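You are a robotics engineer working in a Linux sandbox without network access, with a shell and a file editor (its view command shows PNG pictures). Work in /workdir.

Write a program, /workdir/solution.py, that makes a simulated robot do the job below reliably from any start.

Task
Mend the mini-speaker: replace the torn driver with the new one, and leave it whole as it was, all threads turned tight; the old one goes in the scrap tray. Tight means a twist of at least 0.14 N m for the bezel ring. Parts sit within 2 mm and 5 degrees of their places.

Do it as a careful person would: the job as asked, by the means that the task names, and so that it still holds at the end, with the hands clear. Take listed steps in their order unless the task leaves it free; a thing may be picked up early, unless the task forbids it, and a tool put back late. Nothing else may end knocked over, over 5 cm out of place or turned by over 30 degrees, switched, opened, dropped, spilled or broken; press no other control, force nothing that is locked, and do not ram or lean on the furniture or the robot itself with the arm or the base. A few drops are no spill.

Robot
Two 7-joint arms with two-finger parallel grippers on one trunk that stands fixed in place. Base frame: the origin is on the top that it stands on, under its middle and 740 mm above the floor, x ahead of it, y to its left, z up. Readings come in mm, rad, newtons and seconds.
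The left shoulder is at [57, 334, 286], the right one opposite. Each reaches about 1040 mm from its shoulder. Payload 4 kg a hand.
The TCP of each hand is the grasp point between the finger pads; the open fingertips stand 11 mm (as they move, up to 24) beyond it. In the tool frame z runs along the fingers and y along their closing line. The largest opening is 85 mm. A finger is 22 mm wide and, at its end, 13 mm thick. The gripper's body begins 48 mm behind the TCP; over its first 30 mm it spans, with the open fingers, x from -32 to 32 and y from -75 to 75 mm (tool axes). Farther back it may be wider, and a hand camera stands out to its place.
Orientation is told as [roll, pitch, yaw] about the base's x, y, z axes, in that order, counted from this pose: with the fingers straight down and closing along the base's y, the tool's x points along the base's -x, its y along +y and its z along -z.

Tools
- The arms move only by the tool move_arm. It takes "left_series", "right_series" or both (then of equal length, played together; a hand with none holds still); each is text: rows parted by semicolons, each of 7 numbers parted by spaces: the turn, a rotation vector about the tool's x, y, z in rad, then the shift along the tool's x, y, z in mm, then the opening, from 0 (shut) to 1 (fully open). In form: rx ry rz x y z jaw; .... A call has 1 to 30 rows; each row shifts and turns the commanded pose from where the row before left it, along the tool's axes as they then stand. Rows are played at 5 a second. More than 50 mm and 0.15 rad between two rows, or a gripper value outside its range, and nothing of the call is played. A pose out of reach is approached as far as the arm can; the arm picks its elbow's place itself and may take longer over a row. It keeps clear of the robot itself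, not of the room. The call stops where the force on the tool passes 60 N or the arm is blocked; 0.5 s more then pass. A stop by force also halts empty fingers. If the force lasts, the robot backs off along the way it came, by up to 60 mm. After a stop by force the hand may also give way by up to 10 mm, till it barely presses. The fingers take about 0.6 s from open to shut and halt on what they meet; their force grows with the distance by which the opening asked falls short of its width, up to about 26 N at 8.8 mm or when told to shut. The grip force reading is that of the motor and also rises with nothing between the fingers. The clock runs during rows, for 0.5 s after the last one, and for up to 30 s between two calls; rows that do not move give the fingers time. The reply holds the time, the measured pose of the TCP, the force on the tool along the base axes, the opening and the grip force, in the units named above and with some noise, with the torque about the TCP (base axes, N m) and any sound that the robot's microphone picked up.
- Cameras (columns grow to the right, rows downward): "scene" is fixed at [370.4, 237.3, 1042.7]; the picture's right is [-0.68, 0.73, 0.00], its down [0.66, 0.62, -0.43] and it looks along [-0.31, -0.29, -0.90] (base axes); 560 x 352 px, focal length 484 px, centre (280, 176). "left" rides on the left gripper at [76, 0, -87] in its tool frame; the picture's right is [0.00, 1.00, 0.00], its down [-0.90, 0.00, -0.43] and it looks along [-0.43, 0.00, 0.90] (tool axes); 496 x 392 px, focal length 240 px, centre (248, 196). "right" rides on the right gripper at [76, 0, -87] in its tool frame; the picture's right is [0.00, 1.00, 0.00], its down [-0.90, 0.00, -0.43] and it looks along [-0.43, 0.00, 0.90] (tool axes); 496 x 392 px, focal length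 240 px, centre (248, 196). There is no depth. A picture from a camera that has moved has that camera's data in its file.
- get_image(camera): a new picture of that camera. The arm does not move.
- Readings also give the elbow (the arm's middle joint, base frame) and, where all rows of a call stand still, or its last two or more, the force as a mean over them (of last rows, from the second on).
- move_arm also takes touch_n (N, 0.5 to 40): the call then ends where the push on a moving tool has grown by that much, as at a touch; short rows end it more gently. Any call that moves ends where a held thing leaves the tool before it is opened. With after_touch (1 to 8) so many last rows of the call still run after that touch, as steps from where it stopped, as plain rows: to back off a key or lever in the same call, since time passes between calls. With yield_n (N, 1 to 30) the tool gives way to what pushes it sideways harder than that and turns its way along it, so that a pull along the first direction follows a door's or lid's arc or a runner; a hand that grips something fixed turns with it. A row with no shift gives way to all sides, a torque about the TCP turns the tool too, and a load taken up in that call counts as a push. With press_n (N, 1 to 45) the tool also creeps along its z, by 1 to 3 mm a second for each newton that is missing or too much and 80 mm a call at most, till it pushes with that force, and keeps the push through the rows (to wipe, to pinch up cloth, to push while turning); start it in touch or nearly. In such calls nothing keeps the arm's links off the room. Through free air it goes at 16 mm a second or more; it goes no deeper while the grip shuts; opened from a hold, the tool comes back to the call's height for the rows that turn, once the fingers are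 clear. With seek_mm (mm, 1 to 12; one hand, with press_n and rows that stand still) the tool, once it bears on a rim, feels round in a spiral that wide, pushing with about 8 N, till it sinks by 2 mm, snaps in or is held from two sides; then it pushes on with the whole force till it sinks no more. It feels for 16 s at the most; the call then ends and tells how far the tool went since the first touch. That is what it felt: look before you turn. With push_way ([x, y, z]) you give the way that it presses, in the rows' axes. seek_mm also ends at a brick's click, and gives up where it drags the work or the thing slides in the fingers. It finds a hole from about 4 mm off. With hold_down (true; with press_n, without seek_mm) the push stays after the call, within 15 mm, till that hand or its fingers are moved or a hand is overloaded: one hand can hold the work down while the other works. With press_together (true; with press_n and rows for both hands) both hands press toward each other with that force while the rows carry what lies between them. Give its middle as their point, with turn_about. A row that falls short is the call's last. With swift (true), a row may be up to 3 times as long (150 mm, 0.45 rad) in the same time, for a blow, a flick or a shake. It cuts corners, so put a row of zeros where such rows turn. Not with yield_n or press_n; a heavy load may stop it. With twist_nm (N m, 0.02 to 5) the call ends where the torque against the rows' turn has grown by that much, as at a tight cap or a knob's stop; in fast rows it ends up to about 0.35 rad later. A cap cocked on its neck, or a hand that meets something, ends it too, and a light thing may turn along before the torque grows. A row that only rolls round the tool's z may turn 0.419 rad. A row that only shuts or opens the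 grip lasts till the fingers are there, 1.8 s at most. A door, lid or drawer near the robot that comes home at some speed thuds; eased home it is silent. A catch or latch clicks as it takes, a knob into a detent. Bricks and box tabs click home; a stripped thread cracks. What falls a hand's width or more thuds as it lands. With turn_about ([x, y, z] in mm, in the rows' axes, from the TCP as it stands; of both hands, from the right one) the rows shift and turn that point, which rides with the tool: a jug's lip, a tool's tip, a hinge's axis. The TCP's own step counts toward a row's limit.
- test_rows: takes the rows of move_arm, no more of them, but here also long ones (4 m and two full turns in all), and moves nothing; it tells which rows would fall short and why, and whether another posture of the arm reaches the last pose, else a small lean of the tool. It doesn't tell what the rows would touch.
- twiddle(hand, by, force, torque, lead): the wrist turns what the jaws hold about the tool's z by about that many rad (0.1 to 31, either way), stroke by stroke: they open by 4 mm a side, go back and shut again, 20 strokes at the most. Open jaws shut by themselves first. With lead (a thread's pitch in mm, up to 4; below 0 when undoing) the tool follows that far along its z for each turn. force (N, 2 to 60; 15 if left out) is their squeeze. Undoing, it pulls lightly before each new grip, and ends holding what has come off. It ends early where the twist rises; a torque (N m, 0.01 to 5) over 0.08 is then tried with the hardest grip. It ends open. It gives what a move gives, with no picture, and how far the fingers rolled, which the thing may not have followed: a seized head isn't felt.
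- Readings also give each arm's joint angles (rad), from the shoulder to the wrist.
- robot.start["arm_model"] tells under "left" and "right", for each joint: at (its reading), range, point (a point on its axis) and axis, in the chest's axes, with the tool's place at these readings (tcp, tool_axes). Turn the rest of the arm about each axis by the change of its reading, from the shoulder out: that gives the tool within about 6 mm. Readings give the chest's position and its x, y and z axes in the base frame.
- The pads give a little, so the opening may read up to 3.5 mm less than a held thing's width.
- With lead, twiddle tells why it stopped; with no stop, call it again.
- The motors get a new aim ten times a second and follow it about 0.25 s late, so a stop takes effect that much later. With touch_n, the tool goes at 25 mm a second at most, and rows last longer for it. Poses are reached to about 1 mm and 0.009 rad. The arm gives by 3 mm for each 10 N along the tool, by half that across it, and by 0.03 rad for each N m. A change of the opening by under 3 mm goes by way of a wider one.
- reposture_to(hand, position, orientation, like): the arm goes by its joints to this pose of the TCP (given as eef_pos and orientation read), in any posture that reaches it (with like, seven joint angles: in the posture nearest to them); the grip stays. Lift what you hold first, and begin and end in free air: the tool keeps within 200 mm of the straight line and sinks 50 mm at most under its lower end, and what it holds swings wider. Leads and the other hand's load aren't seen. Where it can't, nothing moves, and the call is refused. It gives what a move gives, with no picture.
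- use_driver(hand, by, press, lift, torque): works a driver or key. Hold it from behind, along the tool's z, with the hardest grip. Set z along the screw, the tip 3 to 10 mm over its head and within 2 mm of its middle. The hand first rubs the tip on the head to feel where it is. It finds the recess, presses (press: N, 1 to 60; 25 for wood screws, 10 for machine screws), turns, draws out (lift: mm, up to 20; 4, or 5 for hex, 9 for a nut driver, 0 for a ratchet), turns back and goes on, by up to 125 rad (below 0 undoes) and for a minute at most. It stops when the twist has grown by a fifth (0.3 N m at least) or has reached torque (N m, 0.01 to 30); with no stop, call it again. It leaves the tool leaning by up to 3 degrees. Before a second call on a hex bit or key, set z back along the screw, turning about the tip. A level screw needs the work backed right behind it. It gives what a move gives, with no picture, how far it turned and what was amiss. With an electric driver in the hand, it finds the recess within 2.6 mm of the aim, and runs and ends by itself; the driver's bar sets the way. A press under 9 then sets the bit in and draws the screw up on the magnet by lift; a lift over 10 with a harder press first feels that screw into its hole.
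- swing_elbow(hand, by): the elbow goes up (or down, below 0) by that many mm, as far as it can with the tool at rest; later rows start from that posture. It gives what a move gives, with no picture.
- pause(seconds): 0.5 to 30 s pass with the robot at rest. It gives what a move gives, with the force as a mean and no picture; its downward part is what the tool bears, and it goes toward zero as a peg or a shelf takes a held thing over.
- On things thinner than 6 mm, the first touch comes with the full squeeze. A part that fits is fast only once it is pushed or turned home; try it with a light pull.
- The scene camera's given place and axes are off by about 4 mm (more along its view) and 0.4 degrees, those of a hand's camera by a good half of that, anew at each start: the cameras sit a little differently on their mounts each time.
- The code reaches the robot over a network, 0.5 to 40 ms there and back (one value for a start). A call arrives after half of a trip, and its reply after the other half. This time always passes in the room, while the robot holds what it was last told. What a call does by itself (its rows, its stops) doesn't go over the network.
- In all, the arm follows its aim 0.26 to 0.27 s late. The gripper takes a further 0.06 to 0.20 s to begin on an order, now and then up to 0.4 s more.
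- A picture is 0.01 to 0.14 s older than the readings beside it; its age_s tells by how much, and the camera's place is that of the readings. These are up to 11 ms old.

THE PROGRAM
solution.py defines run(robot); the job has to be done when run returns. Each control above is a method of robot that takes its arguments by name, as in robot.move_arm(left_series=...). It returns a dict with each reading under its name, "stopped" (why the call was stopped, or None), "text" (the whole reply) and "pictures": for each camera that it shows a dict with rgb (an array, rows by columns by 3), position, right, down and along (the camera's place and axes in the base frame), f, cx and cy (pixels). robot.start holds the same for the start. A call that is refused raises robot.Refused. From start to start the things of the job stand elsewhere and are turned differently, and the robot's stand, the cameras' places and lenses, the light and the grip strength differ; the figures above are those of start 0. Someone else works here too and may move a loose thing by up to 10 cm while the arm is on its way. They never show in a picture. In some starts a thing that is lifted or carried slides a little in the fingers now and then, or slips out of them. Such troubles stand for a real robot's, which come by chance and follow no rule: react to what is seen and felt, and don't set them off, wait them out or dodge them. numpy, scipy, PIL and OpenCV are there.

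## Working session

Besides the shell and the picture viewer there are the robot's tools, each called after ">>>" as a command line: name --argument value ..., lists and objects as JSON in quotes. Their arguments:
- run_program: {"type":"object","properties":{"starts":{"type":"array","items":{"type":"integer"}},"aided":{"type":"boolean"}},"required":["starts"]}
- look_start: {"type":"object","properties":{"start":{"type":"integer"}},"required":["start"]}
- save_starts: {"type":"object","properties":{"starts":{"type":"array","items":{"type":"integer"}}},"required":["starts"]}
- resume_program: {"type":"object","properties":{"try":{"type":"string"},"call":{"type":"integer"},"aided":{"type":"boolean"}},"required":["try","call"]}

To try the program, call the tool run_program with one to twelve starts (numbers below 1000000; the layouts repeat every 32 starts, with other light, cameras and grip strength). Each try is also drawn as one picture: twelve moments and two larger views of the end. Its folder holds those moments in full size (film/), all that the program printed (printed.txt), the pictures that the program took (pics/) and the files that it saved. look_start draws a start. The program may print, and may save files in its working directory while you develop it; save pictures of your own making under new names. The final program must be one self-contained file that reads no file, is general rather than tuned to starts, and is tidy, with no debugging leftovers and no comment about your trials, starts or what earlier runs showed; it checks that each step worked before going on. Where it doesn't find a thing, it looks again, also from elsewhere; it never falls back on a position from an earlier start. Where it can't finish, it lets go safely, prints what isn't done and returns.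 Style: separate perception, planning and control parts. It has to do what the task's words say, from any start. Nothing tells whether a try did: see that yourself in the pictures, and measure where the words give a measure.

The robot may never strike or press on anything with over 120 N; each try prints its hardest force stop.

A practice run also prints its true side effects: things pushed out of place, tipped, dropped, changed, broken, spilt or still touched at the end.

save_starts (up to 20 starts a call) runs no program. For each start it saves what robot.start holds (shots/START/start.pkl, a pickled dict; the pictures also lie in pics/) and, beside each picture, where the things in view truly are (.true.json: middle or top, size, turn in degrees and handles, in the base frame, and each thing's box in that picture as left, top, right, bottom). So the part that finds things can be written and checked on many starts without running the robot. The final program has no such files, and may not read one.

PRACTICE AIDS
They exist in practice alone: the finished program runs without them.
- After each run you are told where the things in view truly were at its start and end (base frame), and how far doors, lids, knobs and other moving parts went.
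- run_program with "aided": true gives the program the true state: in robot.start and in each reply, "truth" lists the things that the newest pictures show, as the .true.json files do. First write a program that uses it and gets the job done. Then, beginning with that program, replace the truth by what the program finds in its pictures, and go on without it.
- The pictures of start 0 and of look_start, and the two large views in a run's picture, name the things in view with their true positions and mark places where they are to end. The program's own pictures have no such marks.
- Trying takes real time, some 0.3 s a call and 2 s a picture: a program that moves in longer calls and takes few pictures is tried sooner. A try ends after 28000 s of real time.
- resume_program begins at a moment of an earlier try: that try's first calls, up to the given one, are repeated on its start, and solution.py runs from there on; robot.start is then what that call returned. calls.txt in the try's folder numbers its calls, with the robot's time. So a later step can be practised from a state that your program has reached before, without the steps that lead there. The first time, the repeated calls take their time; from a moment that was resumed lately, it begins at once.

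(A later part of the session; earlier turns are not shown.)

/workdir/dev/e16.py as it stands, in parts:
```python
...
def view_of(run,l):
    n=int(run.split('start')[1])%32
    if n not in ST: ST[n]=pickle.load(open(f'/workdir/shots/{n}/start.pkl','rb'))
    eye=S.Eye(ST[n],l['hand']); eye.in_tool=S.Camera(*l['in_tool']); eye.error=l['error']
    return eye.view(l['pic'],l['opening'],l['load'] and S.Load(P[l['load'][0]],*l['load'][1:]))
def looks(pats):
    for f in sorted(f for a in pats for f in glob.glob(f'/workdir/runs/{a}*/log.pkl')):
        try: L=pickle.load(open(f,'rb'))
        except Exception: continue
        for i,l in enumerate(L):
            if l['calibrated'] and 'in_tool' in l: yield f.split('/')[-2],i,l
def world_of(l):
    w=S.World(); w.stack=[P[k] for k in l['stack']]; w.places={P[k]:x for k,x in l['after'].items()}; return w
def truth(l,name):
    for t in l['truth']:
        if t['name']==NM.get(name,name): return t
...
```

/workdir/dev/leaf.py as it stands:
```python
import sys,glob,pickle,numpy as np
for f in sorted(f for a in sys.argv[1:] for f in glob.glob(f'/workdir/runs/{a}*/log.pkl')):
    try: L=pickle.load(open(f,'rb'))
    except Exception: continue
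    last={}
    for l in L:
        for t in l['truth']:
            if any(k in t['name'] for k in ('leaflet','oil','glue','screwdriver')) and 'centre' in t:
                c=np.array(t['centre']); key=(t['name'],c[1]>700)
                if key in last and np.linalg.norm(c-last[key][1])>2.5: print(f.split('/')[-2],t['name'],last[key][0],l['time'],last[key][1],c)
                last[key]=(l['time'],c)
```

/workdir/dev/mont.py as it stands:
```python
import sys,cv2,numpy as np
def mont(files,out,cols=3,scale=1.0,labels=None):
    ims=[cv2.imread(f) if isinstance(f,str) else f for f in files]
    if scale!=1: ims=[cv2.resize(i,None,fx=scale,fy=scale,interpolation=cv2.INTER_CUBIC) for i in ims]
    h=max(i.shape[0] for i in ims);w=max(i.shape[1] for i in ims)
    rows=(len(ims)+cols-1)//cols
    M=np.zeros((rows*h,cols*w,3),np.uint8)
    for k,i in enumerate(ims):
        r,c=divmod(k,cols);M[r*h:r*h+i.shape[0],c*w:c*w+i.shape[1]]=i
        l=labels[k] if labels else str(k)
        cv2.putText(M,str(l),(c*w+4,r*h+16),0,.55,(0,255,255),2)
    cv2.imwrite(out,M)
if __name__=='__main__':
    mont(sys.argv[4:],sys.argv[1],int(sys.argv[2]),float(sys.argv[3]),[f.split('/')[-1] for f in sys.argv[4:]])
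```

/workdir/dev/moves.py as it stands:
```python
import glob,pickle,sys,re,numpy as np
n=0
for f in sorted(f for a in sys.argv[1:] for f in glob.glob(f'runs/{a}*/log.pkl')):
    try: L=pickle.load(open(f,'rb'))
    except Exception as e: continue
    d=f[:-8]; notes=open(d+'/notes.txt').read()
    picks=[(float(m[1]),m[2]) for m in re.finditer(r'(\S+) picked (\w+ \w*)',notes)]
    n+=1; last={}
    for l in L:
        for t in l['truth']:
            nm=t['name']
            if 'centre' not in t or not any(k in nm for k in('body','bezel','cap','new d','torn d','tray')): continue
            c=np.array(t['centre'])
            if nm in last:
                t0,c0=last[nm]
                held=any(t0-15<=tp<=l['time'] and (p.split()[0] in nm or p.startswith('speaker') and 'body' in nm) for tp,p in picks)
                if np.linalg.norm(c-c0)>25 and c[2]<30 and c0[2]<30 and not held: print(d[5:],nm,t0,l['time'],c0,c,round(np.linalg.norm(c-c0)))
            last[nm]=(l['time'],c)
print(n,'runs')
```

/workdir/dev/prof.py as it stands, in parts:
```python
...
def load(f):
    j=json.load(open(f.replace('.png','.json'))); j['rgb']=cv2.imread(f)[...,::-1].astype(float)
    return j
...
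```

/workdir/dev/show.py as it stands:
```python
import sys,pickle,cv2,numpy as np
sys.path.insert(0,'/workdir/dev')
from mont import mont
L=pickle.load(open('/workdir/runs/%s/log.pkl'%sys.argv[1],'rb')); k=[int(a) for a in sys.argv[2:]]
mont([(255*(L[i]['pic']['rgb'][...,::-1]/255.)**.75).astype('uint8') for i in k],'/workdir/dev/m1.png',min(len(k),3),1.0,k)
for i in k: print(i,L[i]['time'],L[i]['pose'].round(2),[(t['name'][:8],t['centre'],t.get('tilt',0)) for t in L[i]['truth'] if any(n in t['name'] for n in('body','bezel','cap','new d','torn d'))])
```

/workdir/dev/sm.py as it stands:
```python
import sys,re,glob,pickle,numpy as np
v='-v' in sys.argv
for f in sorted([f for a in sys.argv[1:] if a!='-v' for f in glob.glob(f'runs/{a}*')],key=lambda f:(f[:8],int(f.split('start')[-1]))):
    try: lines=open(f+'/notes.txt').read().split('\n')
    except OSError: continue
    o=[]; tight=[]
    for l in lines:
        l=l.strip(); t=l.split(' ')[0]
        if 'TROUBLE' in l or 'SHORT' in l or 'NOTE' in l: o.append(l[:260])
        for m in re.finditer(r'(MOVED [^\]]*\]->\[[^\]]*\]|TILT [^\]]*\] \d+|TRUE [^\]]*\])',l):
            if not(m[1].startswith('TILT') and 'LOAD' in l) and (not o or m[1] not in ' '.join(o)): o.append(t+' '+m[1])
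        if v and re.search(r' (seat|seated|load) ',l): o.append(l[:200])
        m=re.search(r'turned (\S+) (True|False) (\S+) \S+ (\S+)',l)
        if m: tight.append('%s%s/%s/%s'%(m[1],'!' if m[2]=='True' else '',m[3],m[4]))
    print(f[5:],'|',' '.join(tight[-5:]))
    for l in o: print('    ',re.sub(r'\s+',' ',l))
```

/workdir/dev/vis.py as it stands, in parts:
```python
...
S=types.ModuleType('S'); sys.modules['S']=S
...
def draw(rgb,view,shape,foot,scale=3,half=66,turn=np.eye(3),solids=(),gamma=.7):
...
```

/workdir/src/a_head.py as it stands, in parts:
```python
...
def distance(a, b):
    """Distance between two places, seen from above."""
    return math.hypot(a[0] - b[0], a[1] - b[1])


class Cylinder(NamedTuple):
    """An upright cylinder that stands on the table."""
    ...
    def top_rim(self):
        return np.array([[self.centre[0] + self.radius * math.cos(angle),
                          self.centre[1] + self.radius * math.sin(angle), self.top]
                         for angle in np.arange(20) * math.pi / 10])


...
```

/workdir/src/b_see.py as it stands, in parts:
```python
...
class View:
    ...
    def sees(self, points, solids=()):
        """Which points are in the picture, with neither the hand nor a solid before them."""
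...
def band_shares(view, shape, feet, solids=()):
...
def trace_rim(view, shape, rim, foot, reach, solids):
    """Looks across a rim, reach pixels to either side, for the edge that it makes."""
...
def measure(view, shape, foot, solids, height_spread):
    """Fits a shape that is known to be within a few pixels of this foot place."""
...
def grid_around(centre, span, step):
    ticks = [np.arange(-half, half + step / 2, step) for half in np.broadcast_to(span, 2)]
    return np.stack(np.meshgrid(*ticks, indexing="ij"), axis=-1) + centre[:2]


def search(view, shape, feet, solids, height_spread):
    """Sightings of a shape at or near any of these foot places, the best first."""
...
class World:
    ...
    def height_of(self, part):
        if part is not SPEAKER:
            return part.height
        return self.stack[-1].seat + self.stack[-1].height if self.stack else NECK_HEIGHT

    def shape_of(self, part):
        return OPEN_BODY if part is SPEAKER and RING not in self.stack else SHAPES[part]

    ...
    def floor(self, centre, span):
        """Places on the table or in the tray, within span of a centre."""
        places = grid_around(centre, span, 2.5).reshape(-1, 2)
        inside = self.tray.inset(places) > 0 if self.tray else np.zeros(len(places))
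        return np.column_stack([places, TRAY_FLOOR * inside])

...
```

>>> run_program --starts '[78,46,110,69,70,102,105,86,87,91,95,93]' --aided true

```text
start 78: the program ran to its end; ended at 632 s after 528 calls; force stops 0; side effects: none; picture: runs/048_start78/film.png
truly, at the start (base frame, mm): new driver middle [83.0, 99.0, 14.0], turned 74.0 degrees; mesh cap middle [52.0, 196.0, 68.0], turned -97.0 degrees; bezel ring middle [52.0, 196.0, 61.0], turned -97.0 degrees; torn driver middle [52.0, 196.0, 53.0], turned -97.0 degrees; can scrap top [210.0, 35.0, 4.0], turned 56.0 degrees; leaflet middle [446.0, 68.0, 133.0], turned -92.0 degrees; glue bottle middle [550.0, 520.0, 88.0], turned -90.0 degrees; cross screwdriver middle [250.0, 569.0, 101.0], turned -90.0 degrees; scrap tray middle [210.0, 35.0, 14.0], turned 56.0 degrees; electric cross screwdriver middle [249.0, 652.0, 159.0], turned -90.0 degrees; lid middle [550.0, -280.0, 153.0], turned -70.0 degrees; penetrating oil can middle [550.0, -280.0, 81.0], turned -70.0 degrees
truly, at the end (base frame, mm): mini-speaker body middle [65.0, 165.0, 27.0], turned -75.0 degrees; new driver middle [66.0, 165.0, 53.0], turned 113.0 degrees; mesh cap middle [66.0, 165.0, 68.0], turned -104.0 degrees; bezel ring middle [65.0, 165.0, 61.0], turned -75.0 degrees; torn driver middle [211.0, 32.0, 18.0], turned -88.0 degrees; can scrap top [210.0, 35.0, 4.0], turned 56.0 degrees; scrap tray middle [210.0, 35.0, 14.0], turned 56.0 degrees; leaflet middle [446.0, 68.0, 133.0], turned -92.0 degrees; cross screwdriver middle [250.0, 569.0, 101.0], turned -90.0 degrees; glue bottle middle [550.0, 520.0, 88.0], turned -90.0 degrees

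start 46: the program ran to its end; ended at 642 s after 570 calls; force stops 0; side effects: none; picture: runs/048_start46/film.png
truly, at the start (base frame, mm): mini-speaker body middle [52.0, 196.0, 27.0], turned -97.0 degrees; new driver middle [83.0, 99.0, 14.0], turned 74.0 degrees; mesh cap middle [52.0, 196.0, 68.0], turned -97.0 degrees; bezel ring middle [52.0, 196.0, 61.0], turned -97.0 degrees; torn driver middle [52.0, 196.0, 53.0], turned -97.0 degrees; can scrap top [210.0, 35.0, 4.0], turned 56.0 degrees; leaflet middle [446.0, 68.0, 133.0], turned -92.0 degrees; electric cross screwdriver middle [249.0, 652.0, 159.0], turned -90.0 degrees; way bar (green end pushed in: it drives in; red: o middle [244.0, 652.0, 108.0], slid to 5.0 (shut -5.0, open 5.0); scrap tray middle [210.0, 35.0, 14.0], turned 56.0 degrees; glue bottle middle [550.0, 520.0, 88.0], turned -90.0 degrees; lid middle [550.0, -280.0, 153.0], turned -70.0 degrees; leaflet middle [429.0, 950.0, 133.0], turned -90.0 degrees; penetrating oil can middle [550.0, -280.0, 81.0], turned -70.0 degrees
truly, at the end (base frame, mm): mini-speaker body middle [17.0, 173.0, 27.0], turned -79.0 degrees; new driver middle [17.0, 173.0, 53.0], turned 112.0 degrees; mesh cap middle [17.0, 174.0, 68.0], turned -80.0 degrees; bezel ring middle [17.0, 173.0, 61.0], turned 147.0 degrees; torn driver middle [210.0, 35.0, 18.0], turned -67.0 degrees; scrap tray middle [210.0, 35.0, 14.0], turned 56.0 degrees; leaflet middle [446.0, 68.0, 133.0], turned -92.0 degrees; glue bottle middle [550.0, 520.0, 88.0], turned -90.0 degrees
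truly, parts that move: way bar (green end pushed in: it drives in; red: o slides from -5 (shut) to 5 (open) mm: 5 at the start, 5 to 5 on the way, 5 at the end

start 110: the program ran to its end; ended at 584 s after 491 calls; force stops 0; side effects: none; picture: runs/048_start110/film.png
truly, at the start (base frame, mm): mini-speaker body middle [52.0, 196.0, 27.0], turned -96.0 degrees; new driver middle [83.0, 99.0, 14.0], turned 75.0 degrees; mesh cap middle [52.0, 196.0, 68.0], turned -96.0 degrees; bezel ring middle [52.0, 196.0, 61.0], turned -96.0 degrees; torn driver middle [52.0, 196.0, 53.0], turned -96.0 degrees; can scrap top [210.0, 35.0, 4.0], turned 56.0 degrees; leaflet middle [446.0, 68.0, 133.0], turned -92.0 degrees; glue bottle middle [550.0, 520.0, 88.0], turned -90.0 degrees; electric cross screwdriver middle [249.0, 653.0, 159.0], turned -90.0 degrees; cross screwdriver middle [250.0, 569.0, 101.0], turned -90.0 degrees; scrap tray middle [210.0, 35.0, 14.0], turned 56.0 degrees; lid middle [550.0, -280.0, 153.0], turned -70.0 degrees; penetrating oil can middle [550.0, -280.0, 81.0], turned -70.0 degrees; leaflet middle [428.0, 950.0, 133.0], turned -90.0 degrees
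truly, at the end (base frame, mm): mini-speaker body middle [48.0, 165.0, 27.0], turned -85.0 degrees; new driver middle [48.0, 164.0, 53.0], turned 122.0 degrees; mesh cap middle [49.0, 164.0, 68.0], turned -86.0 degrees; bezel ring middle [48.0, 165.0, 61.0], turned -13.0 degrees; torn driver middle [209.0, 36.0, 18.0], turned -141.0 degrees; scrap tray middle [210.0, 35.0, 14.0], turned 56.0 degrees; leaflet middle [446.0, 68.0, 133.0], turned -92.0 degrees; cross screwdriver middle [250.0, 569.0, 101.0], turned -90.0 degrees; glue bottle middle [550.0, 520.0, 88.0], turned -90.0 degrees

start 69: the program ran to its end; ended at 502 s after 419 calls; force stops 0; side effects: none; picture: runs/048_start69/film.png
truly, at the start (base frame, mm): mini-speaker body middle [101.0, -96.0, 27.0], turned -124.0 degrees; new driver middle [110.0, -213.0, 14.0], turned -146.0 degrees; mesh cap middle [101.0, -96.0, 68.0], turned -124.0 degrees; bezel ring middle [101.0, -96.0, 61.0], turned -124.0 degrees; can scrap top [120.0, 110.0, 4.0], turned -90.0 degrees; leaflet middle [422.0, -55.0, 133.0], turned -88.0 degrees; lid middle [550.0, -480.0, 153.0], turned -70.0 degrees; penetrating oil can middle [550.0, -480.0, 81.0], turned -70.0 degrees
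truly, at the end (base frame, mm): mini-speaker body middle [102.0, -102.0, 27.0], turned -126.0 degrees; new driver middle [101.0, -102.0, 53.0], turned 170.0 degrees; mesh cap middle [101.0, -102.0, 68.0], turned -135.0 degrees; bezel ring middle [102.0, -102.0, 61.0], turned -46.0 degrees; torn driver middle [119.0, 103.0, 18.0], turned 179.0 degrees; can scrap top [120.0, 110.0, 4.0], turned -90.0 degrees; scrap tray middle [120.0, 110.0, 14.0], turned -90.0 degrees; leaflet middle [422.0, -55.0, 133.0], turned -88.0 degrees; lid middle [550.0, -480.0, 153.0], turned -70.0 degrees; penetrating oil can middle [550.0, -480.0, 81.0], turned -70.0 degrees
truly, parts that move: way bar (green end pushed in: it drives in; red: o slides from -5 (shut) to 5 (open) mm: 5 at the start, 5 to 5 on the way, 5 at the end

start 70: the program ran to its end; ended at 599 s after 535 calls; force stops 0; side effects: none; picture: runs/048_start70/film.png
truly, at the start (base frame, mm): new driver middle [116.0, -184.0, 14.0], turned 8.0 degrees; mesh cap middle [109.0, 17.0, 68.0], turned -72.0 degrees; bezel ring middle [109.0, 17.0, 61.0], turned -72.0 degrees; torn driver middle [109.0, 17.0, 53.0], turned -72.0 degrees; can scrap top [70.0, 160.0, 4.0], turned -90.0 degrees; leaflet middle [297.0, -112.0, 133.0], turned -83.0 degrees; glue bottle middle [500.0, 370.0, 88.0], turned -90.0 degrees; lid middle [500.0, -430.0, 153.0], turned -70.0 degrees; cross screwdriver middle [200.0, 419.0, 101.0], turned -90.0 degrees; penetrating oil can middle [500.0, -430.0, 81.0], turned -70.0 degrees; electric cross screwdriver middle [199.0, 503.0, 159.0], turned -90.0 degrees
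truly, at the end (base frame, mm): mini-speaker body middle [127.0, 16.0, 27.0], turned -75.0 degrees; new driver middle [127.0, 16.0, 53.0], turned 4.0 degrees; mesh cap middle [128.0, 16.0, 68.0], turned -55.0 degrees; bezel ring middle [127.0, 16.0, 61.0], turned 50.0 degrees; torn driver middle [71.0, 150.0, 18.0], turned -80.0 degrees; can scrap top [70.0, 160.0, 4.0], turned -90.0 degrees; leaflet middle [297.0, -112.0, 133.0], turned -83.0 degrees; scrap tray middle [70.0, 160.0, 14.0], turned -90.0 degrees; lid middle [500.0, -430.0, 153.0], turned -70.0 degrees; penetrating oil can middle [500.0, -430.0, 81.0], turned -70.0 degrees; cross screwdriver middle [200.0, 419.0, 101.0], turned -90.0 degrees
truly, parts that move: electric cross screwdriver shaft turns from 0 (shut) to 360 (open) degrees: -0 at the start, -0 to -0 on the way, -0 at the end

start 102: the program ran to its end; ended at 599 s after 512 calls; force stops 0; side effects: none; picture: runs/048_start102/film.png
truly, at the start (base frame, mm): mini-speaker body middle [109.0, 17.0, 27.0], turned -72.0 degrees; new driver middle [116.0, -184.0, 14.0], turned 8.0 degrees; mesh cap middle [109.0, 17.0, 68.0], turned -72.0 degrees; bezel ring middle [109.0, 17.0, 61.0], turned -72.0 degrees; can scrap top [70.0, 160.0, 4.0], turned -90.0 degrees; lid middle [500.0, -430.0, 153.0], turned -70.0 degrees; penetrating oil can middle [500.0, -430.0, 81.0], turned -70.0 degrees; glue bottle middle [500.0, 370.0, 88.0], turned -90.0 degrees; leaflet middle [297.0, -112.0, 133.0], turned -83.0 degrees; scrap tray middle [70.0, 160.0, 14.0], turned -90.0 degrees
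truly, at the end (base frame, mm): mini-speaker body middle [138.0, 13.0, 27.0], turned -75.0 degrees; new driver middle [137.0, 13.0, 53.0], turned 2.0 degrees; mesh cap middle [136.0, 14.0, 68.0], turned -53.0 degrees; bezel ring middle [138.0, 13.0, 61.0], turned 49.0 degrees; torn driver middle [71.0, 150.0, 18.0], turned -100.0 degrees; can scrap top [70.0, 160.0, 4.0], turned -90.0 degrees; leaflet middle [297.0, -112.0, 133.0], turned -83.0 degrees; scrap tray middle [70.0, 160.0, 14.0], turned -90.0 degrees; lid middle [500.0, -430.0, 153.0], turned -70.0 degrees; penetrating oil can middle [500.0, -430.0, 81.0], turned -70.0 degrees

start 105: the program ran to its end; ended at 615 s after 533 calls; force stops 0; side effects: none; picture: runs/048_start105/film.png
truly, at the start (base frame, mm): mini-speaker body middle [95.0, -63.0, 27.0], turned -97.0 degrees; new driver middle [131.0, -156.0, 14.0], turned -70.0 degrees; mesh cap middle [95.0, -63.0, 68.0], turned -97.0 degrees; bezel ring middle [95.0, -63.0, 61.0], turned -97.0 degrees; torn driver middle [95.0, -63.0, 53.0], turned -97.0 degrees; can scrap top [70.0, 160.0, 4.0], turned -90.0 degrees; lid middle [500.0, -430.0, 153.0], turned -70.0 degrees; penetrating oil can middle [500.0, -430.0, 81.0], turned -70.0 degrees; leaflet middle [357.0, 58.0, 133.0], turned -96.0 degrees
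truly, at the end (base frame, mm): mini-speaker body middle [112.0, -70.0, 27.0], turned -102.0 degrees; new driver middle [112.0, -71.0, 53.0], turned -17.0 degrees; mesh cap middle [111.0, -71.0, 68.0], turned -142.0 degrees; bezel ring middle [112.0, -70.0, 61.0], turned -65.0 degrees; torn driver middle [68.0, 151.0, 18.0], turned -44.0 degrees; can scrap top [70.0, 160.0, 4.0], turned -90.0 degrees; leaflet middle [357.0, 58.0, 133.0], turned -96.0 degrees; scrap tray middle [70.0, 160.0, 14.0], turned -90.0 degrees; lid middle [500.0, -430.0, 153.0], turned -70.0 degrees; penetrating oil can middle [500.0, -430.0, 81.0], turned -70.0 degrees

start 86: the program ran to its end; ended at 524 s after 445 calls; force stops 0; side effects: none; picture: runs/048_start86/film.png
truly, at the start (base frame, mm): mini-speaker body middle [100.0, 11.0, 27.0], turned 13.0 degrees; new driver middle [82.0, 175.0, 14.0], turned 26.0 degrees; mesh cap middle [100.0, 11.0, 68.0], turned 13.0 degrees; bezel ring middle [100.0, 11.0, 61.0], turned 13.0 degrees; torn driver middle [100.0, 11.0, 53.0], turned 13.0 degrees; can scrap top [30.0, -160.0, 4.0], turned 90.0 degrees
truly, at the end (base frame, mm): mini-speaker body middle [132.0, 16.0, 27.0], turned 11.0 degrees; new driver middle [132.0, 17.0, 53.0], turned 33.0 degrees; mesh cap middle [132.0, 17.0, 68.0], turned 30.0 degrees; bezel ring middle [132.0, 16.0, 61.0], turned 58.0 degrees; torn driver middle [35.0, -154.0, 18.0], turned 12.0 degrees; can scrap top [30.0, -160.0, 4.0], turned 90.0 degrees; scrap tray middle [30.0, -160.0, 14.0], turned 90.0 degrees; leaflet middle [-257.0, 59.0, 133.0], turned 106.0 degrees

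start 87: the program ran to its end; ended at 513 s after 425 calls; force stops 0; side effects: none; picture: runs/048_start87/film.png
truly, at the start (base frame, mm): mini-speaker body middle [113.0, -10.0, 27.0], turned -87.0 degrees; new driver middle [123.0, -87.0, 14.0], turned 88.0 degrees; mesh cap middle [113.0, -10.0, 68.0], turned -87.0 degrees; bezel ring middle [113.0, -10.0, 61.0], turned -87.0 degrees; torn driver middle [113.0, -10.0, 53.0], turned -87.0 degrees; can scrap top [162.0, 137.0, 4.0], turned 116.0 degrees; leaflet middle [413.0, 214.0, 133.0], turned -83.0 degrees; lid middle [550.0, -280.0, 153.0], turned -70.0 degrees; penetrating oil can middle [550.0, -280.0, 81.0], turned -70.0 degrees; glue bottle middle [550.0, 520.0, 88.0], turned -90.0 degrees; scrap tray middle [162.0, 137.0, 14.0], turned 116.0 degrees
truly, at the end (base frame, mm): mini-speaker body middle [140.0, -5.0, 27.0], turned -92.0 degrees; new driver middle [140.0, -5.0, 53.0], turned 30.0 degrees; mesh cap middle [140.0, -6.0, 68.0], turned -112.0 degrees; bezel ring middle [140.0, -5.0, 61.0], turned -20.0 degrees; torn driver middle [163.0, 135.0, 18.0], turned -85.0 degrees; can scrap top [162.0, 137.0, 4.0], turned 116.0 degrees; scrap tray middle [162.0, 137.0, 14.0], turned 116.0 degrees; leaflet middle [413.0, 214.0, 133.0], turned -83.0 degrees; glue bottle middle [550.0, 520.0, 88.0], turned -90.0 degrees

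start 91: the program ran to its end; ended at 519 s after 443 calls; force stops 0; side effects: none; picture: runs/048_start91/film.png
truly, at the start (base frame, mm): mini-speaker body middle [72.0, -96.0, 27.0], turned -129.0 degrees; new driver middle [155.0, -85.0, 14.0], turned 83.0 degrees; mesh cap middle [72.0, -96.0, 68.0], turned -129.0 degrees; bezel ring middle [72.0, -96.0, 61.0], turned -129.0 degrees; torn driver middle [72.0, -96.0, 53.0], turned -129.0 degrees; can scrap top [120.0, 110.0, 4.0], turned -90.0 degrees; lid middle [550.0, -480.0, 153.0], turned -70.0 degrees; penetrating oil can middle [550.0, -480.0, 81.0], turned -70.0 degrees; leaflet middle [350.0, -96.0, 133.0], turned -86.0 degrees
truly, at the end (base frame, mm): mini-speaker body middle [81.0, -111.0, 27.0], turned -135.0 degrees; new driver middle [81.0, -111.0, 53.0], turned 0.0 degrees; mesh cap middle [81.0, -111.0, 68.0], turned -124.0 degrees; bezel ring middle [81.0, -111.0, 61.0], turned -93.0 degrees; torn driver middle [120.0, 104.0, 18.0], turned -70.0 degrees; can scrap top [120.0, 110.0, 4.0], turned -90.0 degrees; scrap tray middle [120.0, 110.0, 14.0], turned -90.0 degrees; leaflet middle [350.0, -96.0, 133.0], turned -86.0 degrees; lid middle [550.0, -480.0, 153.0], turned -70.0 degrees; penetrating oil can middle [550.0, -480.0, 81.0], turned -70.0 degrees

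start 95: the program ran to its end; ended at 596 s after 521 calls; force stops 0; side effects: none; picture: runs/048_start95/film.png
truly, at the start (base frame, mm): mini-speaker body middle [94.0, -169.0, 27.0], turned -72.0 degrees; new driver middle [183.0, -157.0, 14.0], turned -165.0 degrees; mesh cap middle [94.0, -169.0, 68.0], turned -72.0 degrees; bezel ring middle [94.0, -169.0, 61.0], turned -72.0 degrees; lid middle [550.0, -480.0, 153.0], turned -70.0 degrees; penetrating oil can middle [550.0, -480.0, 81.0], turned -70.0 degrees; leaflet middle [390.0, 51.0, 133.0], turned -96.0 degrees; glue bottle middle [550.0, 320.0, 88.0], turned -90.0 degrees
truly, at the end (base frame, mm): mini-speaker body middle [93.0, -192.0, 27.0], turned -78.0 degrees; new driver middle [93.0, -192.0, 53.0], turned -173.0 degrees; mesh cap middle [93.0, -192.0, 68.0], turned -68.0 degrees; bezel ring middle [93.0, -192.0, 61.0], turned -23.0 degrees; torn driver middle [120.0, 103.0, 18.0], turned -81.0 degrees; can scrap top [120.0, 110.0, 4.0], turned -90.0 degrees; lid middle [550.0, -480.0, 153.0], turned -70.0 degrees; scrap tray middle [120.0, 110.0, 14.0], turned -90.0 degrees; leaflet middle [390.0, 51.0, 133.0], turned -96.0 degrees; penetrating oil can middle [550.0, -480.0, 81.0], turned -70.0 degrees
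truly, parts that move: way bar (green end pushed in: it drives in; red: o slides from -5 (shut) to 5 (open) mm: 5 at the start, 5 to 5 on the way, 5 at the end

start 93: the program ran to its end; ended at 703 s after 577 calls; force stops 0; side effects: none; picture: runs/048_start93/film.png
truly, at the start (base frame, mm): mini-speaker body middle [91.0, -92.0, 27.0], turned -37.0 degrees; new driver middle [43.0, -234.0, 14.0], turned -118.0 degrees; mesh cap middle [91.0, -92.0, 68.0], turned -37.0 degrees; bezel ring middle [91.0, -92.0, 61.0], turned -37.0 degrees; can scrap top [70.0, 160.0, 4.0], turned -90.0 degrees; lid middle [500.0, -430.0, 153.0], turned -70.0 degrees; leaflet middle [346.0, -131.0, 133.0], turned -107.0 degrees; penetrating oil can middle [500.0, -430.0, 81.0], turned -70.0 degrees
truly, at the end (base frame, mm): mini-speaker body middle [94.0, -104.0, 27.0], turned -38.0 degrees; new driver middle [94.0, -104.0, 53.0], turned -9.0 degrees; mesh cap middle [93.0, -104.0, 68.0], turned -27.0 degrees; bezel ring middle [94.0, -104.0, 61.0], turned 47.0 degrees; torn driver middle [72.0, 145.0, 18.0], turned 36.0 degrees; can scrap top [70.0, 160.0, 4.0], turned -90.0 degrees; leaflet middle [346.0, -131.0, 133.0], turned -107.0 degrees; lid middle [500.0, -430.0, 153.0], turned -70.0 degrees; scrap tray middle [70.0, 160.0, 14.0], turned -90.0 degrees; penetrating oil can middle [500.0, -430.0, 81.0], turned -70.0 degrees
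```

```bash
cd /workdir; python3 dev/sm.py 048 | grep -v -e TRUE -e "MOVED mini" -e "end th" -e "NOTE holds" | cut -c1-200 | head -80; python3 dev/moves.py 048; python3 dev/leaf.py 048
```

```text
048_start46 | -0.51/0.01/4.68 -0.48!/0.04/4.19 -0.25!/0.05/3.94 0.01!/0.00/3.96 -0.00!/0.05/3.96
     203.9 TROUBLE the ring is still on its thread ['run', 'run', 'work', 'bring', 'pick']
     483.8 NOTE sought bezel ring [ 0. 0. -0.29] sition: [0.0, -0.0, 285.8]
048_start69 | -0.34/0.01/2.57 -1.19!/0.03/1.38 -0.01!/0.01/1.36 0.01!/-0.04/1.38 0.00!/0.03/1.40
048_start70 | -0.86/0.05/2.53 -0.16!/0.02/2.37 -0.23!/0.04/2.16 0.01!/-0.05/2.20 -0.01!/0.03/2.18
048_start78 | -0.33/0.02/2.39 -2.43!/-0.03/-0.00 -0.02!/-0.06/-0.00 0.00!/0.00/-0.00 -0.00!/-0.03/-0.00
     403.5 NOTE sought mesh cap [ 0. 0. -3.8] sition: [-0.1, 0.1, 285.7]
     470.8 NOTE sought bezel ring [ 0. 0. -0.09] sition: [-0.1, 0.1, 285.7]
048_start86 | -3.48/0.04/2.97 -2.18!/0.04/0.80 -0.01!/0.01/0.80 0.00!/0.00/0.84 -0.00!/0.06/0.84
048_start87 | -0.34/0.02/3.39 -2.17!/0.01/1.26 -0.00!/0.03/1.24 0.01!/0.06/1.26 -0.01!/-0.06/1.26
048_start91 | -0.32/0.03/2.95 -2.25!/-0.01/0.73 -0.02!/-0.02/0.75 0.01!/-0.01/0.73 -0.01!/0.04/0.73
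048_start93 | -0.34/0.01/3.58 -2.12!/0.01/1.45 -0.01!/0.00/1.45 0.00!/0.01/1.47 -0.01!/-0.03/1.47
     326.7 TROUBLE the new driver does not sit right ['run', 'run', 'work', 'bring', 'seat']
     362.8 TROUBLE the speaker was not found ['run', 'work', 'bring', 'choose_hand', 'find']
     389.6 TROUBLE the new driver was not found ['run', 'work', 'bring', 'choose_hand', 'find']
     429.0 TROUBLE the new driver was not found ['run', 'work', 'bring', 'choose_hand', 'find']
048_start95 | -1.26/0.01/1.48 -0.55!/0.00/0.93 -0.03!/0.01/0.93 0.01!/0.02/0.96 -0.01!/0.01/0.94
048_start102 | -0.25/-0.01/3.40 -0.98!/0.05/2.43 -0.28!/-0.05/2.16 0.01!/0.08/2.18 -0.00!/0.01/2.16
048_start105 | -1.90/0.00/1.29 -0.64!/0.01/0.63 -0.00!/-0.01/0.63 0.00!/0.00/0.65 -0.00!/0.01/0.65
048_start110 | -0.34/0.02/3.18 -1.96!/0.04/1.26 -0.02!/0.03/1.26 0.00!/0.04/1.27 0.00!/0.03/1.26
     442.1 NOTE sought bezel ring [0. 0. 0.1] ition: [-0.1, -0.0, 285.7]
12 runs
```

```bash
cd /workdir; awk '$1>296 && $1<520' runs/048_start93/notes.txt | sed -e 's/torn \[[^]]*\] err \[[^]]*\]//' -e 's/tray \[[^]]*\]//' -e 's/beze \[[^]]*\] err \[[^]]*\]//' -e 's/mesh \[[^]]*\] err \[[^]]*\]//' | cut -c1-190; awk '$1>185 && $1<260' runs/048_start46/notes.txt | cut -c1-120;  awk '$1>380 && $1<415' runs/048_start78/notes.txt | cut -c1-160
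```

```text
 300.5 look 20 spea [ 90.9 -93.2  -0. ] err [-0.1 -0.2]   LOAD new  47.0
 311.0 seat new driver [-0.53 -0.65  1.2 ] 0.10 47.00
 316.3 look 21 spea LOST  
 321.1 look 22 spea LOST beze LOST    TRUE bezel ring [ 159. -169.   15.]
 326.7 look 23 spea [ 91.  -92.4   0. ] err [0.  0.6]    
 326.7 TROUBLE the new driver does not sit right ['run', 'run', 'work', 'bring', 'seat']
 331.7 look 24 spea [ 90.5 -93.4   0. ] err [-0.5 -0.4]    new  LOST  TRUE new driver [ 90. -93.  53.]
 335.5 look 25 spea [ 90.2 -93.6   0. ] err [-0.8 -0.6]    new  LOST  TRUE new driver [ 90. -93.  53.]
 341.1 look 26 spea LOST   beze LOST new  [ 75.7 -89.8   0. ] err [-14.3   3.2]  TRUE bezel ring [ 159. -169.   15.]
 346.5 look 27 spea LOST   new  [ 75.2 -90.3   0. ] err [-14.8   2.7] beze LOST  TRUE bezel ring [ 159. -169.   15.]
 352.0 look 28 spea LOST   new  [  74.6 -115.8    0. ] err [-15.4 -22.8]  
 358.3 look 29 spea LOST   new  [  70.8 -101.9    0. ] err [-19.2  -8.9]  
 362.8 look 30 spea LOST   new  [  85.2 -105.9    0. ] err [ -4.8 -12.9]  
 362.8 TROUBLE the speaker was not found ['run', 'work', 'bring', 'choose_hand', 'find']
 368.1 look 31 spea LOST   new  [  85.7 -105.5    0. ] err [ -4.3 -12.5]  
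 372.9 look 32 spea LOST   new  [ 75.2 -91.6   0. ] err [-14.8   1.4] beze LOST  TRUE bezel ring [ 159. -169.   15.]
 378.4 look 33 spea LOST   new  [  75.2 -115.6    0. ] err [-14.8 -22.6]  
 385.1 look 34 spea LOST   new  [  71.1 -101.     0. ] err [-18.9  -8. ]  
 389.6 look 35 spea LOST   new  LOST   TRUE new driver [ 90. -93.  53.]
 389.6 TROUBLE the new driver was not found ['run', 'work', 'bring', 'choose_hand', 'find']
 394.7 look 36 spea [ 90.9 -92.8   0. ] err [-0.1  0.2]    new  LOST  TRUE new driver [ 90. -93.  53.]
 400.8 look 37 spea [ 90.  -93.6   0. ] err [-1.  -0.6]    new  LOST  TRUE new driver [ 90. -93.  53.]
 407.1 look 38 spea LOST   beze LOST new  [ 75.3 -89.3   0. ] err [-14.7   3.7]  TRUE bezel ring [ 159. -169.   15.]
 412.7 look 39 spea LOST   new  [ 75.4 -89.7   0. ] err [-14.6   3.3] beze LOST  TRUE bezel ring [ 159. -169.   15.]
 418.1 look 40 spea LOST   new  [  74.3 -114.8    0. ] err [-15.7 -21.8]  
 424.5 look 41 spea LOST   new  [  71.  -101.3    0. ] err [-19.   -8.3]  
 429.0 look 42 spea LOST   new  LOST   TRUE new driver [ 90. -93.  53.]
 429.0 TROUBLE the new driver was not found ['run', 'work', 'bring', 'choose_hand', 'find']
 433.9 look 43 spea [ 90.6 -92.5   0. ] err [-0.4  0.5]    new  LOST  TRUE new driver [ 90. -93.  53.]
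 439.6 look 44 spea [ 87.7 -93.4   0. ] err [-3.3 -0.4]   beze LOST new  LOST  TRUE new driver [ 90. -93.  53.] TRUE bezel ring [ 159. -169.   15.]
 446.1 look 45 spea [ 90.2 -93.6   0. ] err [-0.8 -0.6]    new  LOST  TRUE new driver [ 90. -93.  53.]
 451.0 look 46 spea [ 89.9 -93.1   0. ] err [-1.1 -0.1]    new  LOST  TRUE new driver [ 90. -93.  53.]
 455.4 look 47 spea [ 90.6 -92.8   0. ] err [-0.4  0.2]    new  LOST  TRUE new driver [ 90. -93.  53.]
 460.4 seated new driver [-0.5  -0.49 -0.24] 0.99 0.00
 460.4 look 48 spea [ 90.3 -92.9  -0. ] err [-0.7  0.1]  
 464.1 look 49 spea [ 90.3 -92.9  -0. ] err [-0.7  0.1]  
 474.4 picked new driver 46.60
 476.1 look 50 spea [ 90.2 -92.7  -0. ] err [0.2 0.3]   LOAD new  46.6
 486.8 seat new driver [-0.    0.09  0.  ] 0.20 46.60
 492.4 look 51 spea [ 90. -93.  -0.] err [0. 0.]  
 492.4 seated new driver [-0.14  0.09  0.8 ] 1.00 0.00
 492.4 done fit the new driver
 497.8 look 52 spea [ 89.6 -92.9   0. ] err [-0.4  0.1] 
 506.3 picked mesh cap 47.60
 509.8 look 53 spea [ 89.9 -92.7  -0. ] err [-0.1  0.3]  LOAD mesh 47.6
 517.4 seat mesh cap [-1.05 -0.16 -0.11] 0.20 47.60
 187.1 weight -0.12
 196.7 weight 2.36
 203.9 TROUBLE the ring is still on its thread ['run', 'run', 'work', 'bring', 'pick']
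 207.2 look 15 new  [84.8 98.9  0. ] err [ 1.8 -0.1] spea [ 27.8 166.7   2.2] err [0.8 0.7]
 212.0 look 16 new  [ 83.1 100.   -0. ] err [0.1 1. ] spea [ 26.2 167.6   2.9] err [-0.8  1.6] tray [199.  49.]
 220.2 gauge 0.00 0.87 14.52
 220.2 ring [ 26.21 167.62   2.9 ] 4.01
 222.3 turned -1.50 False -0.01 1.50 13.02 [2.9, -1.0, 11.5] 44.10
 230.2 look 17 new  [82.3 98.1  0. ] err [-0.7 -0.9] spea [ 25.3 165.8   2.7] err [-1.7 -1.2]
 241.4 gauge 1.50 2.13 13.02
 241.4 ring [ 25.34 165.78   2.65] 4.36
 248.1 turned 3.70 False -0.06 -2.20 16.55 [-0.2, 0.6, 12.2] 43.90
 251.9 done unscrew the bezel ring
 254.6 look 18 new  [ 83.9 100.2  -0. ] err [0.9 1.2] spea [ 22.9 168.4   2.7] err [-0.1  1.4]
 384.6 seat mesh cap [-0.47 -0.55  2.8 ] 0.40 47.70
 403.5 NOTE sought mesh cap [ 0.   0.  -3.8] sition: [-0.1, 0.1, 285.7]
 408.5 look 29 spea [ 53.9 157.4  -0. ] err [ 1.9 -2.6]
 408.5 seated mesh cap [-0.09 -0.84 -1.22] 0.86 0.62
 408.5 done fit the mesh cap
```

```bash
cd /workdir; python3 dev/show.py 048_start93 20 21 22 26 > /dev/null; cd dev; cat > e22.py <<'EOF'
from e16 import *
run=sys.argv[1]; L=pickle.load(open(f'/workdir/runs/{run}/log.pkl','rb')); ims=[]
for i in map(int,sys.argv[2:]):
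    l=L[i]; v=view_of(run,l); w=world_of(l); t=truth(l,'speaker'); foot=np.array([*t['centre'][:2],0.])
    solids=w.solids([S.SPEAKER]); sh=S.OPEN_BODY
    m=S.measure(v,sh,foot,solids,.05)
    print(i,m,[ (round(x.looked_for,2),round(x.found,2)) for x in (S.trace_rim(v,sh,r,m.foot,1.,solids) for r in sh.rims)],S.band_shares(v,sh,m.foot,solids),[ (s.foot.round(1).tolist(),round(s.quality,2)) for s in S.search(v,sh,w.floor(foot,10.),solids,.05)])
    ims.append(draw(l['pic']['rgb'],v,sh,m.foot,solids=solids))
cv2.imwrite('m2.png',np.hstack(ims))
EOF
python3 e22.py 048_start93 21 22 26
```

```text
21 Sighting(foot=array([ 90.32, -92.75,  -0.  ]), quality=0.7906976744186047) [(np.float64(0.6), np.float64(0.35)), (np.float64(0.39), np.float64(0.39))] [(np.float64(1.0), np.float64(1.0))] [([90.3, -92.7, -0.0], 0.79)]
22 Sighting(foot=array([ 93.3 , -92.26,   0.  ]), quality=0.49615384615384617) [(np.float64(0.62), np.float64(0.5)), (np.float64(0.36), np.float64(0.07))] [(np.float64(1.0), np.float64(1.0))] [([87.1, -93.1, 0.0], 0.7)]
26 Sighting(foot=array([ 93.1, -92.7,   0. ]), quality=0.45150501672240806) [(np.float64(0.64), np.float64(0.53)), (np.float64(0.36), np.float64(0.03))] [(np.float64(1.0), np.float64(1.0))] [([93.1, -92.7, 0.0], 0.45)]
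```

View /workdir/dev/m2.png

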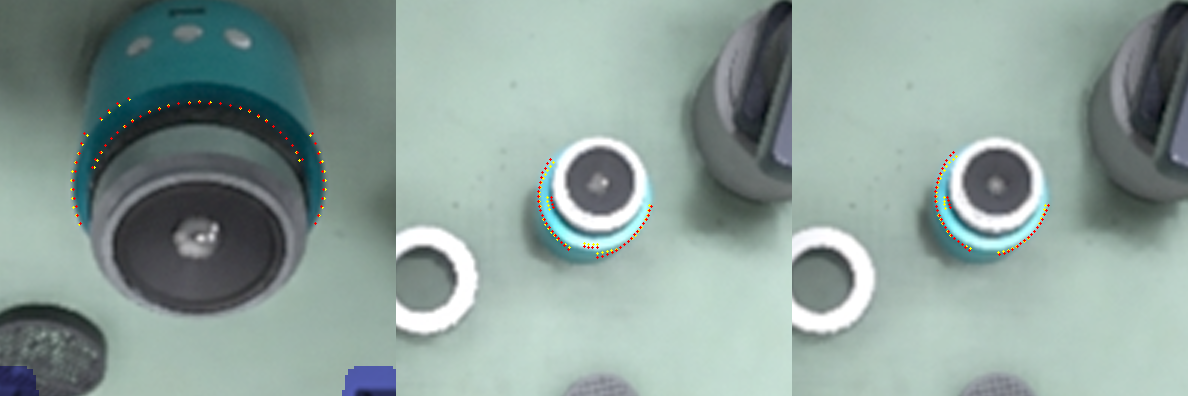

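```bash
cd /workdir/dev; cat > e23.py <<'EOF'
# quality of the fit at the true place, for things in sight; and best false quality
from e16 import *
import collections
Q=collections.defaultdict(list); k=0
for run,i,l in looks(sys.argv[2:]):
    k+=1
    if k%int(sys.argv[1]): continue
    v=view_of(run,l); w=world_of(l)
    for p in list(w.places):
        t=truth(l,p.name)
        if not t or t.get('tilt',0)>3 or (p is not S.SPEAKER and t['centre'][2]>20): continue
        foot=np.array([*t['centre'][:2],4. if p is S.TORN_DRIVER else 0.])
        solids=w.solids([p])
        if v.sees(S.Cylinder(foot,p.radius,foot[2]+w.height_of(p)).top_rim(),solids).mean()<.9: continue
        fl=S.grid_around(foot,10.,2.5).reshape(-1,2); fl=np.column_stack([fl,np.full(len(fl),foot[2])])
        sh=w.shape_of(p); ss=S.search(v,sh,fl,solids,2. if p is S.SPEAKER and sh is not S.OPEN_BODY else .05)
        d=np.linalg.norm(v.camera.position-foot)
        Q[p.name+('/open' if sh is S.OPEN_BODY else '')+('/near' if d<260 else '/far')].append((ss[0].quality,S.distance(ss[0].foot,foot),run,i) if ss else (0,0,run,i))
for k,v in sorted(Q.items()):
    q=np.array([a[0] for a in v]); print(k,len(v),'q pct',np.percentile(q,[1,5,20,50]),'<.72:',(q<.72).sum(),'<.6:',(q<.6).sum(),[(round(a,2),round(b,1),c.replace('_start','/'),d) for a,b,c,d in sorted(v)[:5] if a<.72])
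EOF
time python3 e23.py 2 048 044
```

```text
bezel ring/far 19 q pct [0.27 0.28 0.32 0.94] <.72: 5 <.6: 5 [(0.26, 4.0, '048/93', 32), (0.28, 4.0, '048/93', 22), (0.29, 3.9, '048/93', 38), (0.31, 3.5, '048/93', 44), (0.33, 5.1, '048/93', 26)]
bezel ring/near 57 q pct [0.78 0.82 0.88 0.97] <.72: 0 <.6: 0 []
mesh cap/far 24 q pct [0.97 0.97 0.99 1.  ] <.72: 0 <.6: 0 []
mesh cap/near 47 q pct [0.66 0.92 0.95 0.98] <.72: 1 <.6: 1 [(0.46, 3.5, '048/105', 20)]
new driver/far 6 q pct [0.94 0.94 0.97 0.98] <.72: 0 <.6: 0 []
new driver/near 55 q pct [0.96 0.98 0.99 1.  ] <.72: 0 <.6: 0 []
speaker/near 46 q pct [0.86 0.92 0.96 0.99] <.72: 0 <.6: 0 []
speaker/open/far 14 q pct [0.45 0.47 0.51 0.92] <.72: 5 <.6: 4 [(0.45, 2.1, '048/93', 26), (0.48, 2.0, '048/93', 38), (0.49, 1.5, '048/93', 32), (0.52, 1.6, '048/93', 44), (0.7, 3.9, '048/93', 22)]
speaker/open/near 50 q pct [0.8  0.84 0.89 0.99] <.72: 0 <.6: 0 []
torn driver/far 47 q pct [0.82 0.84 0.93 1.  ] <.72: 0 <.6: 0 []
torn driver/near 16 q pct [0.99 1.   1.   1.  ] <.72: 0 <.6: 0 []
real	0m42.089s
user	0m41.479s
sys	0m0.535s
```

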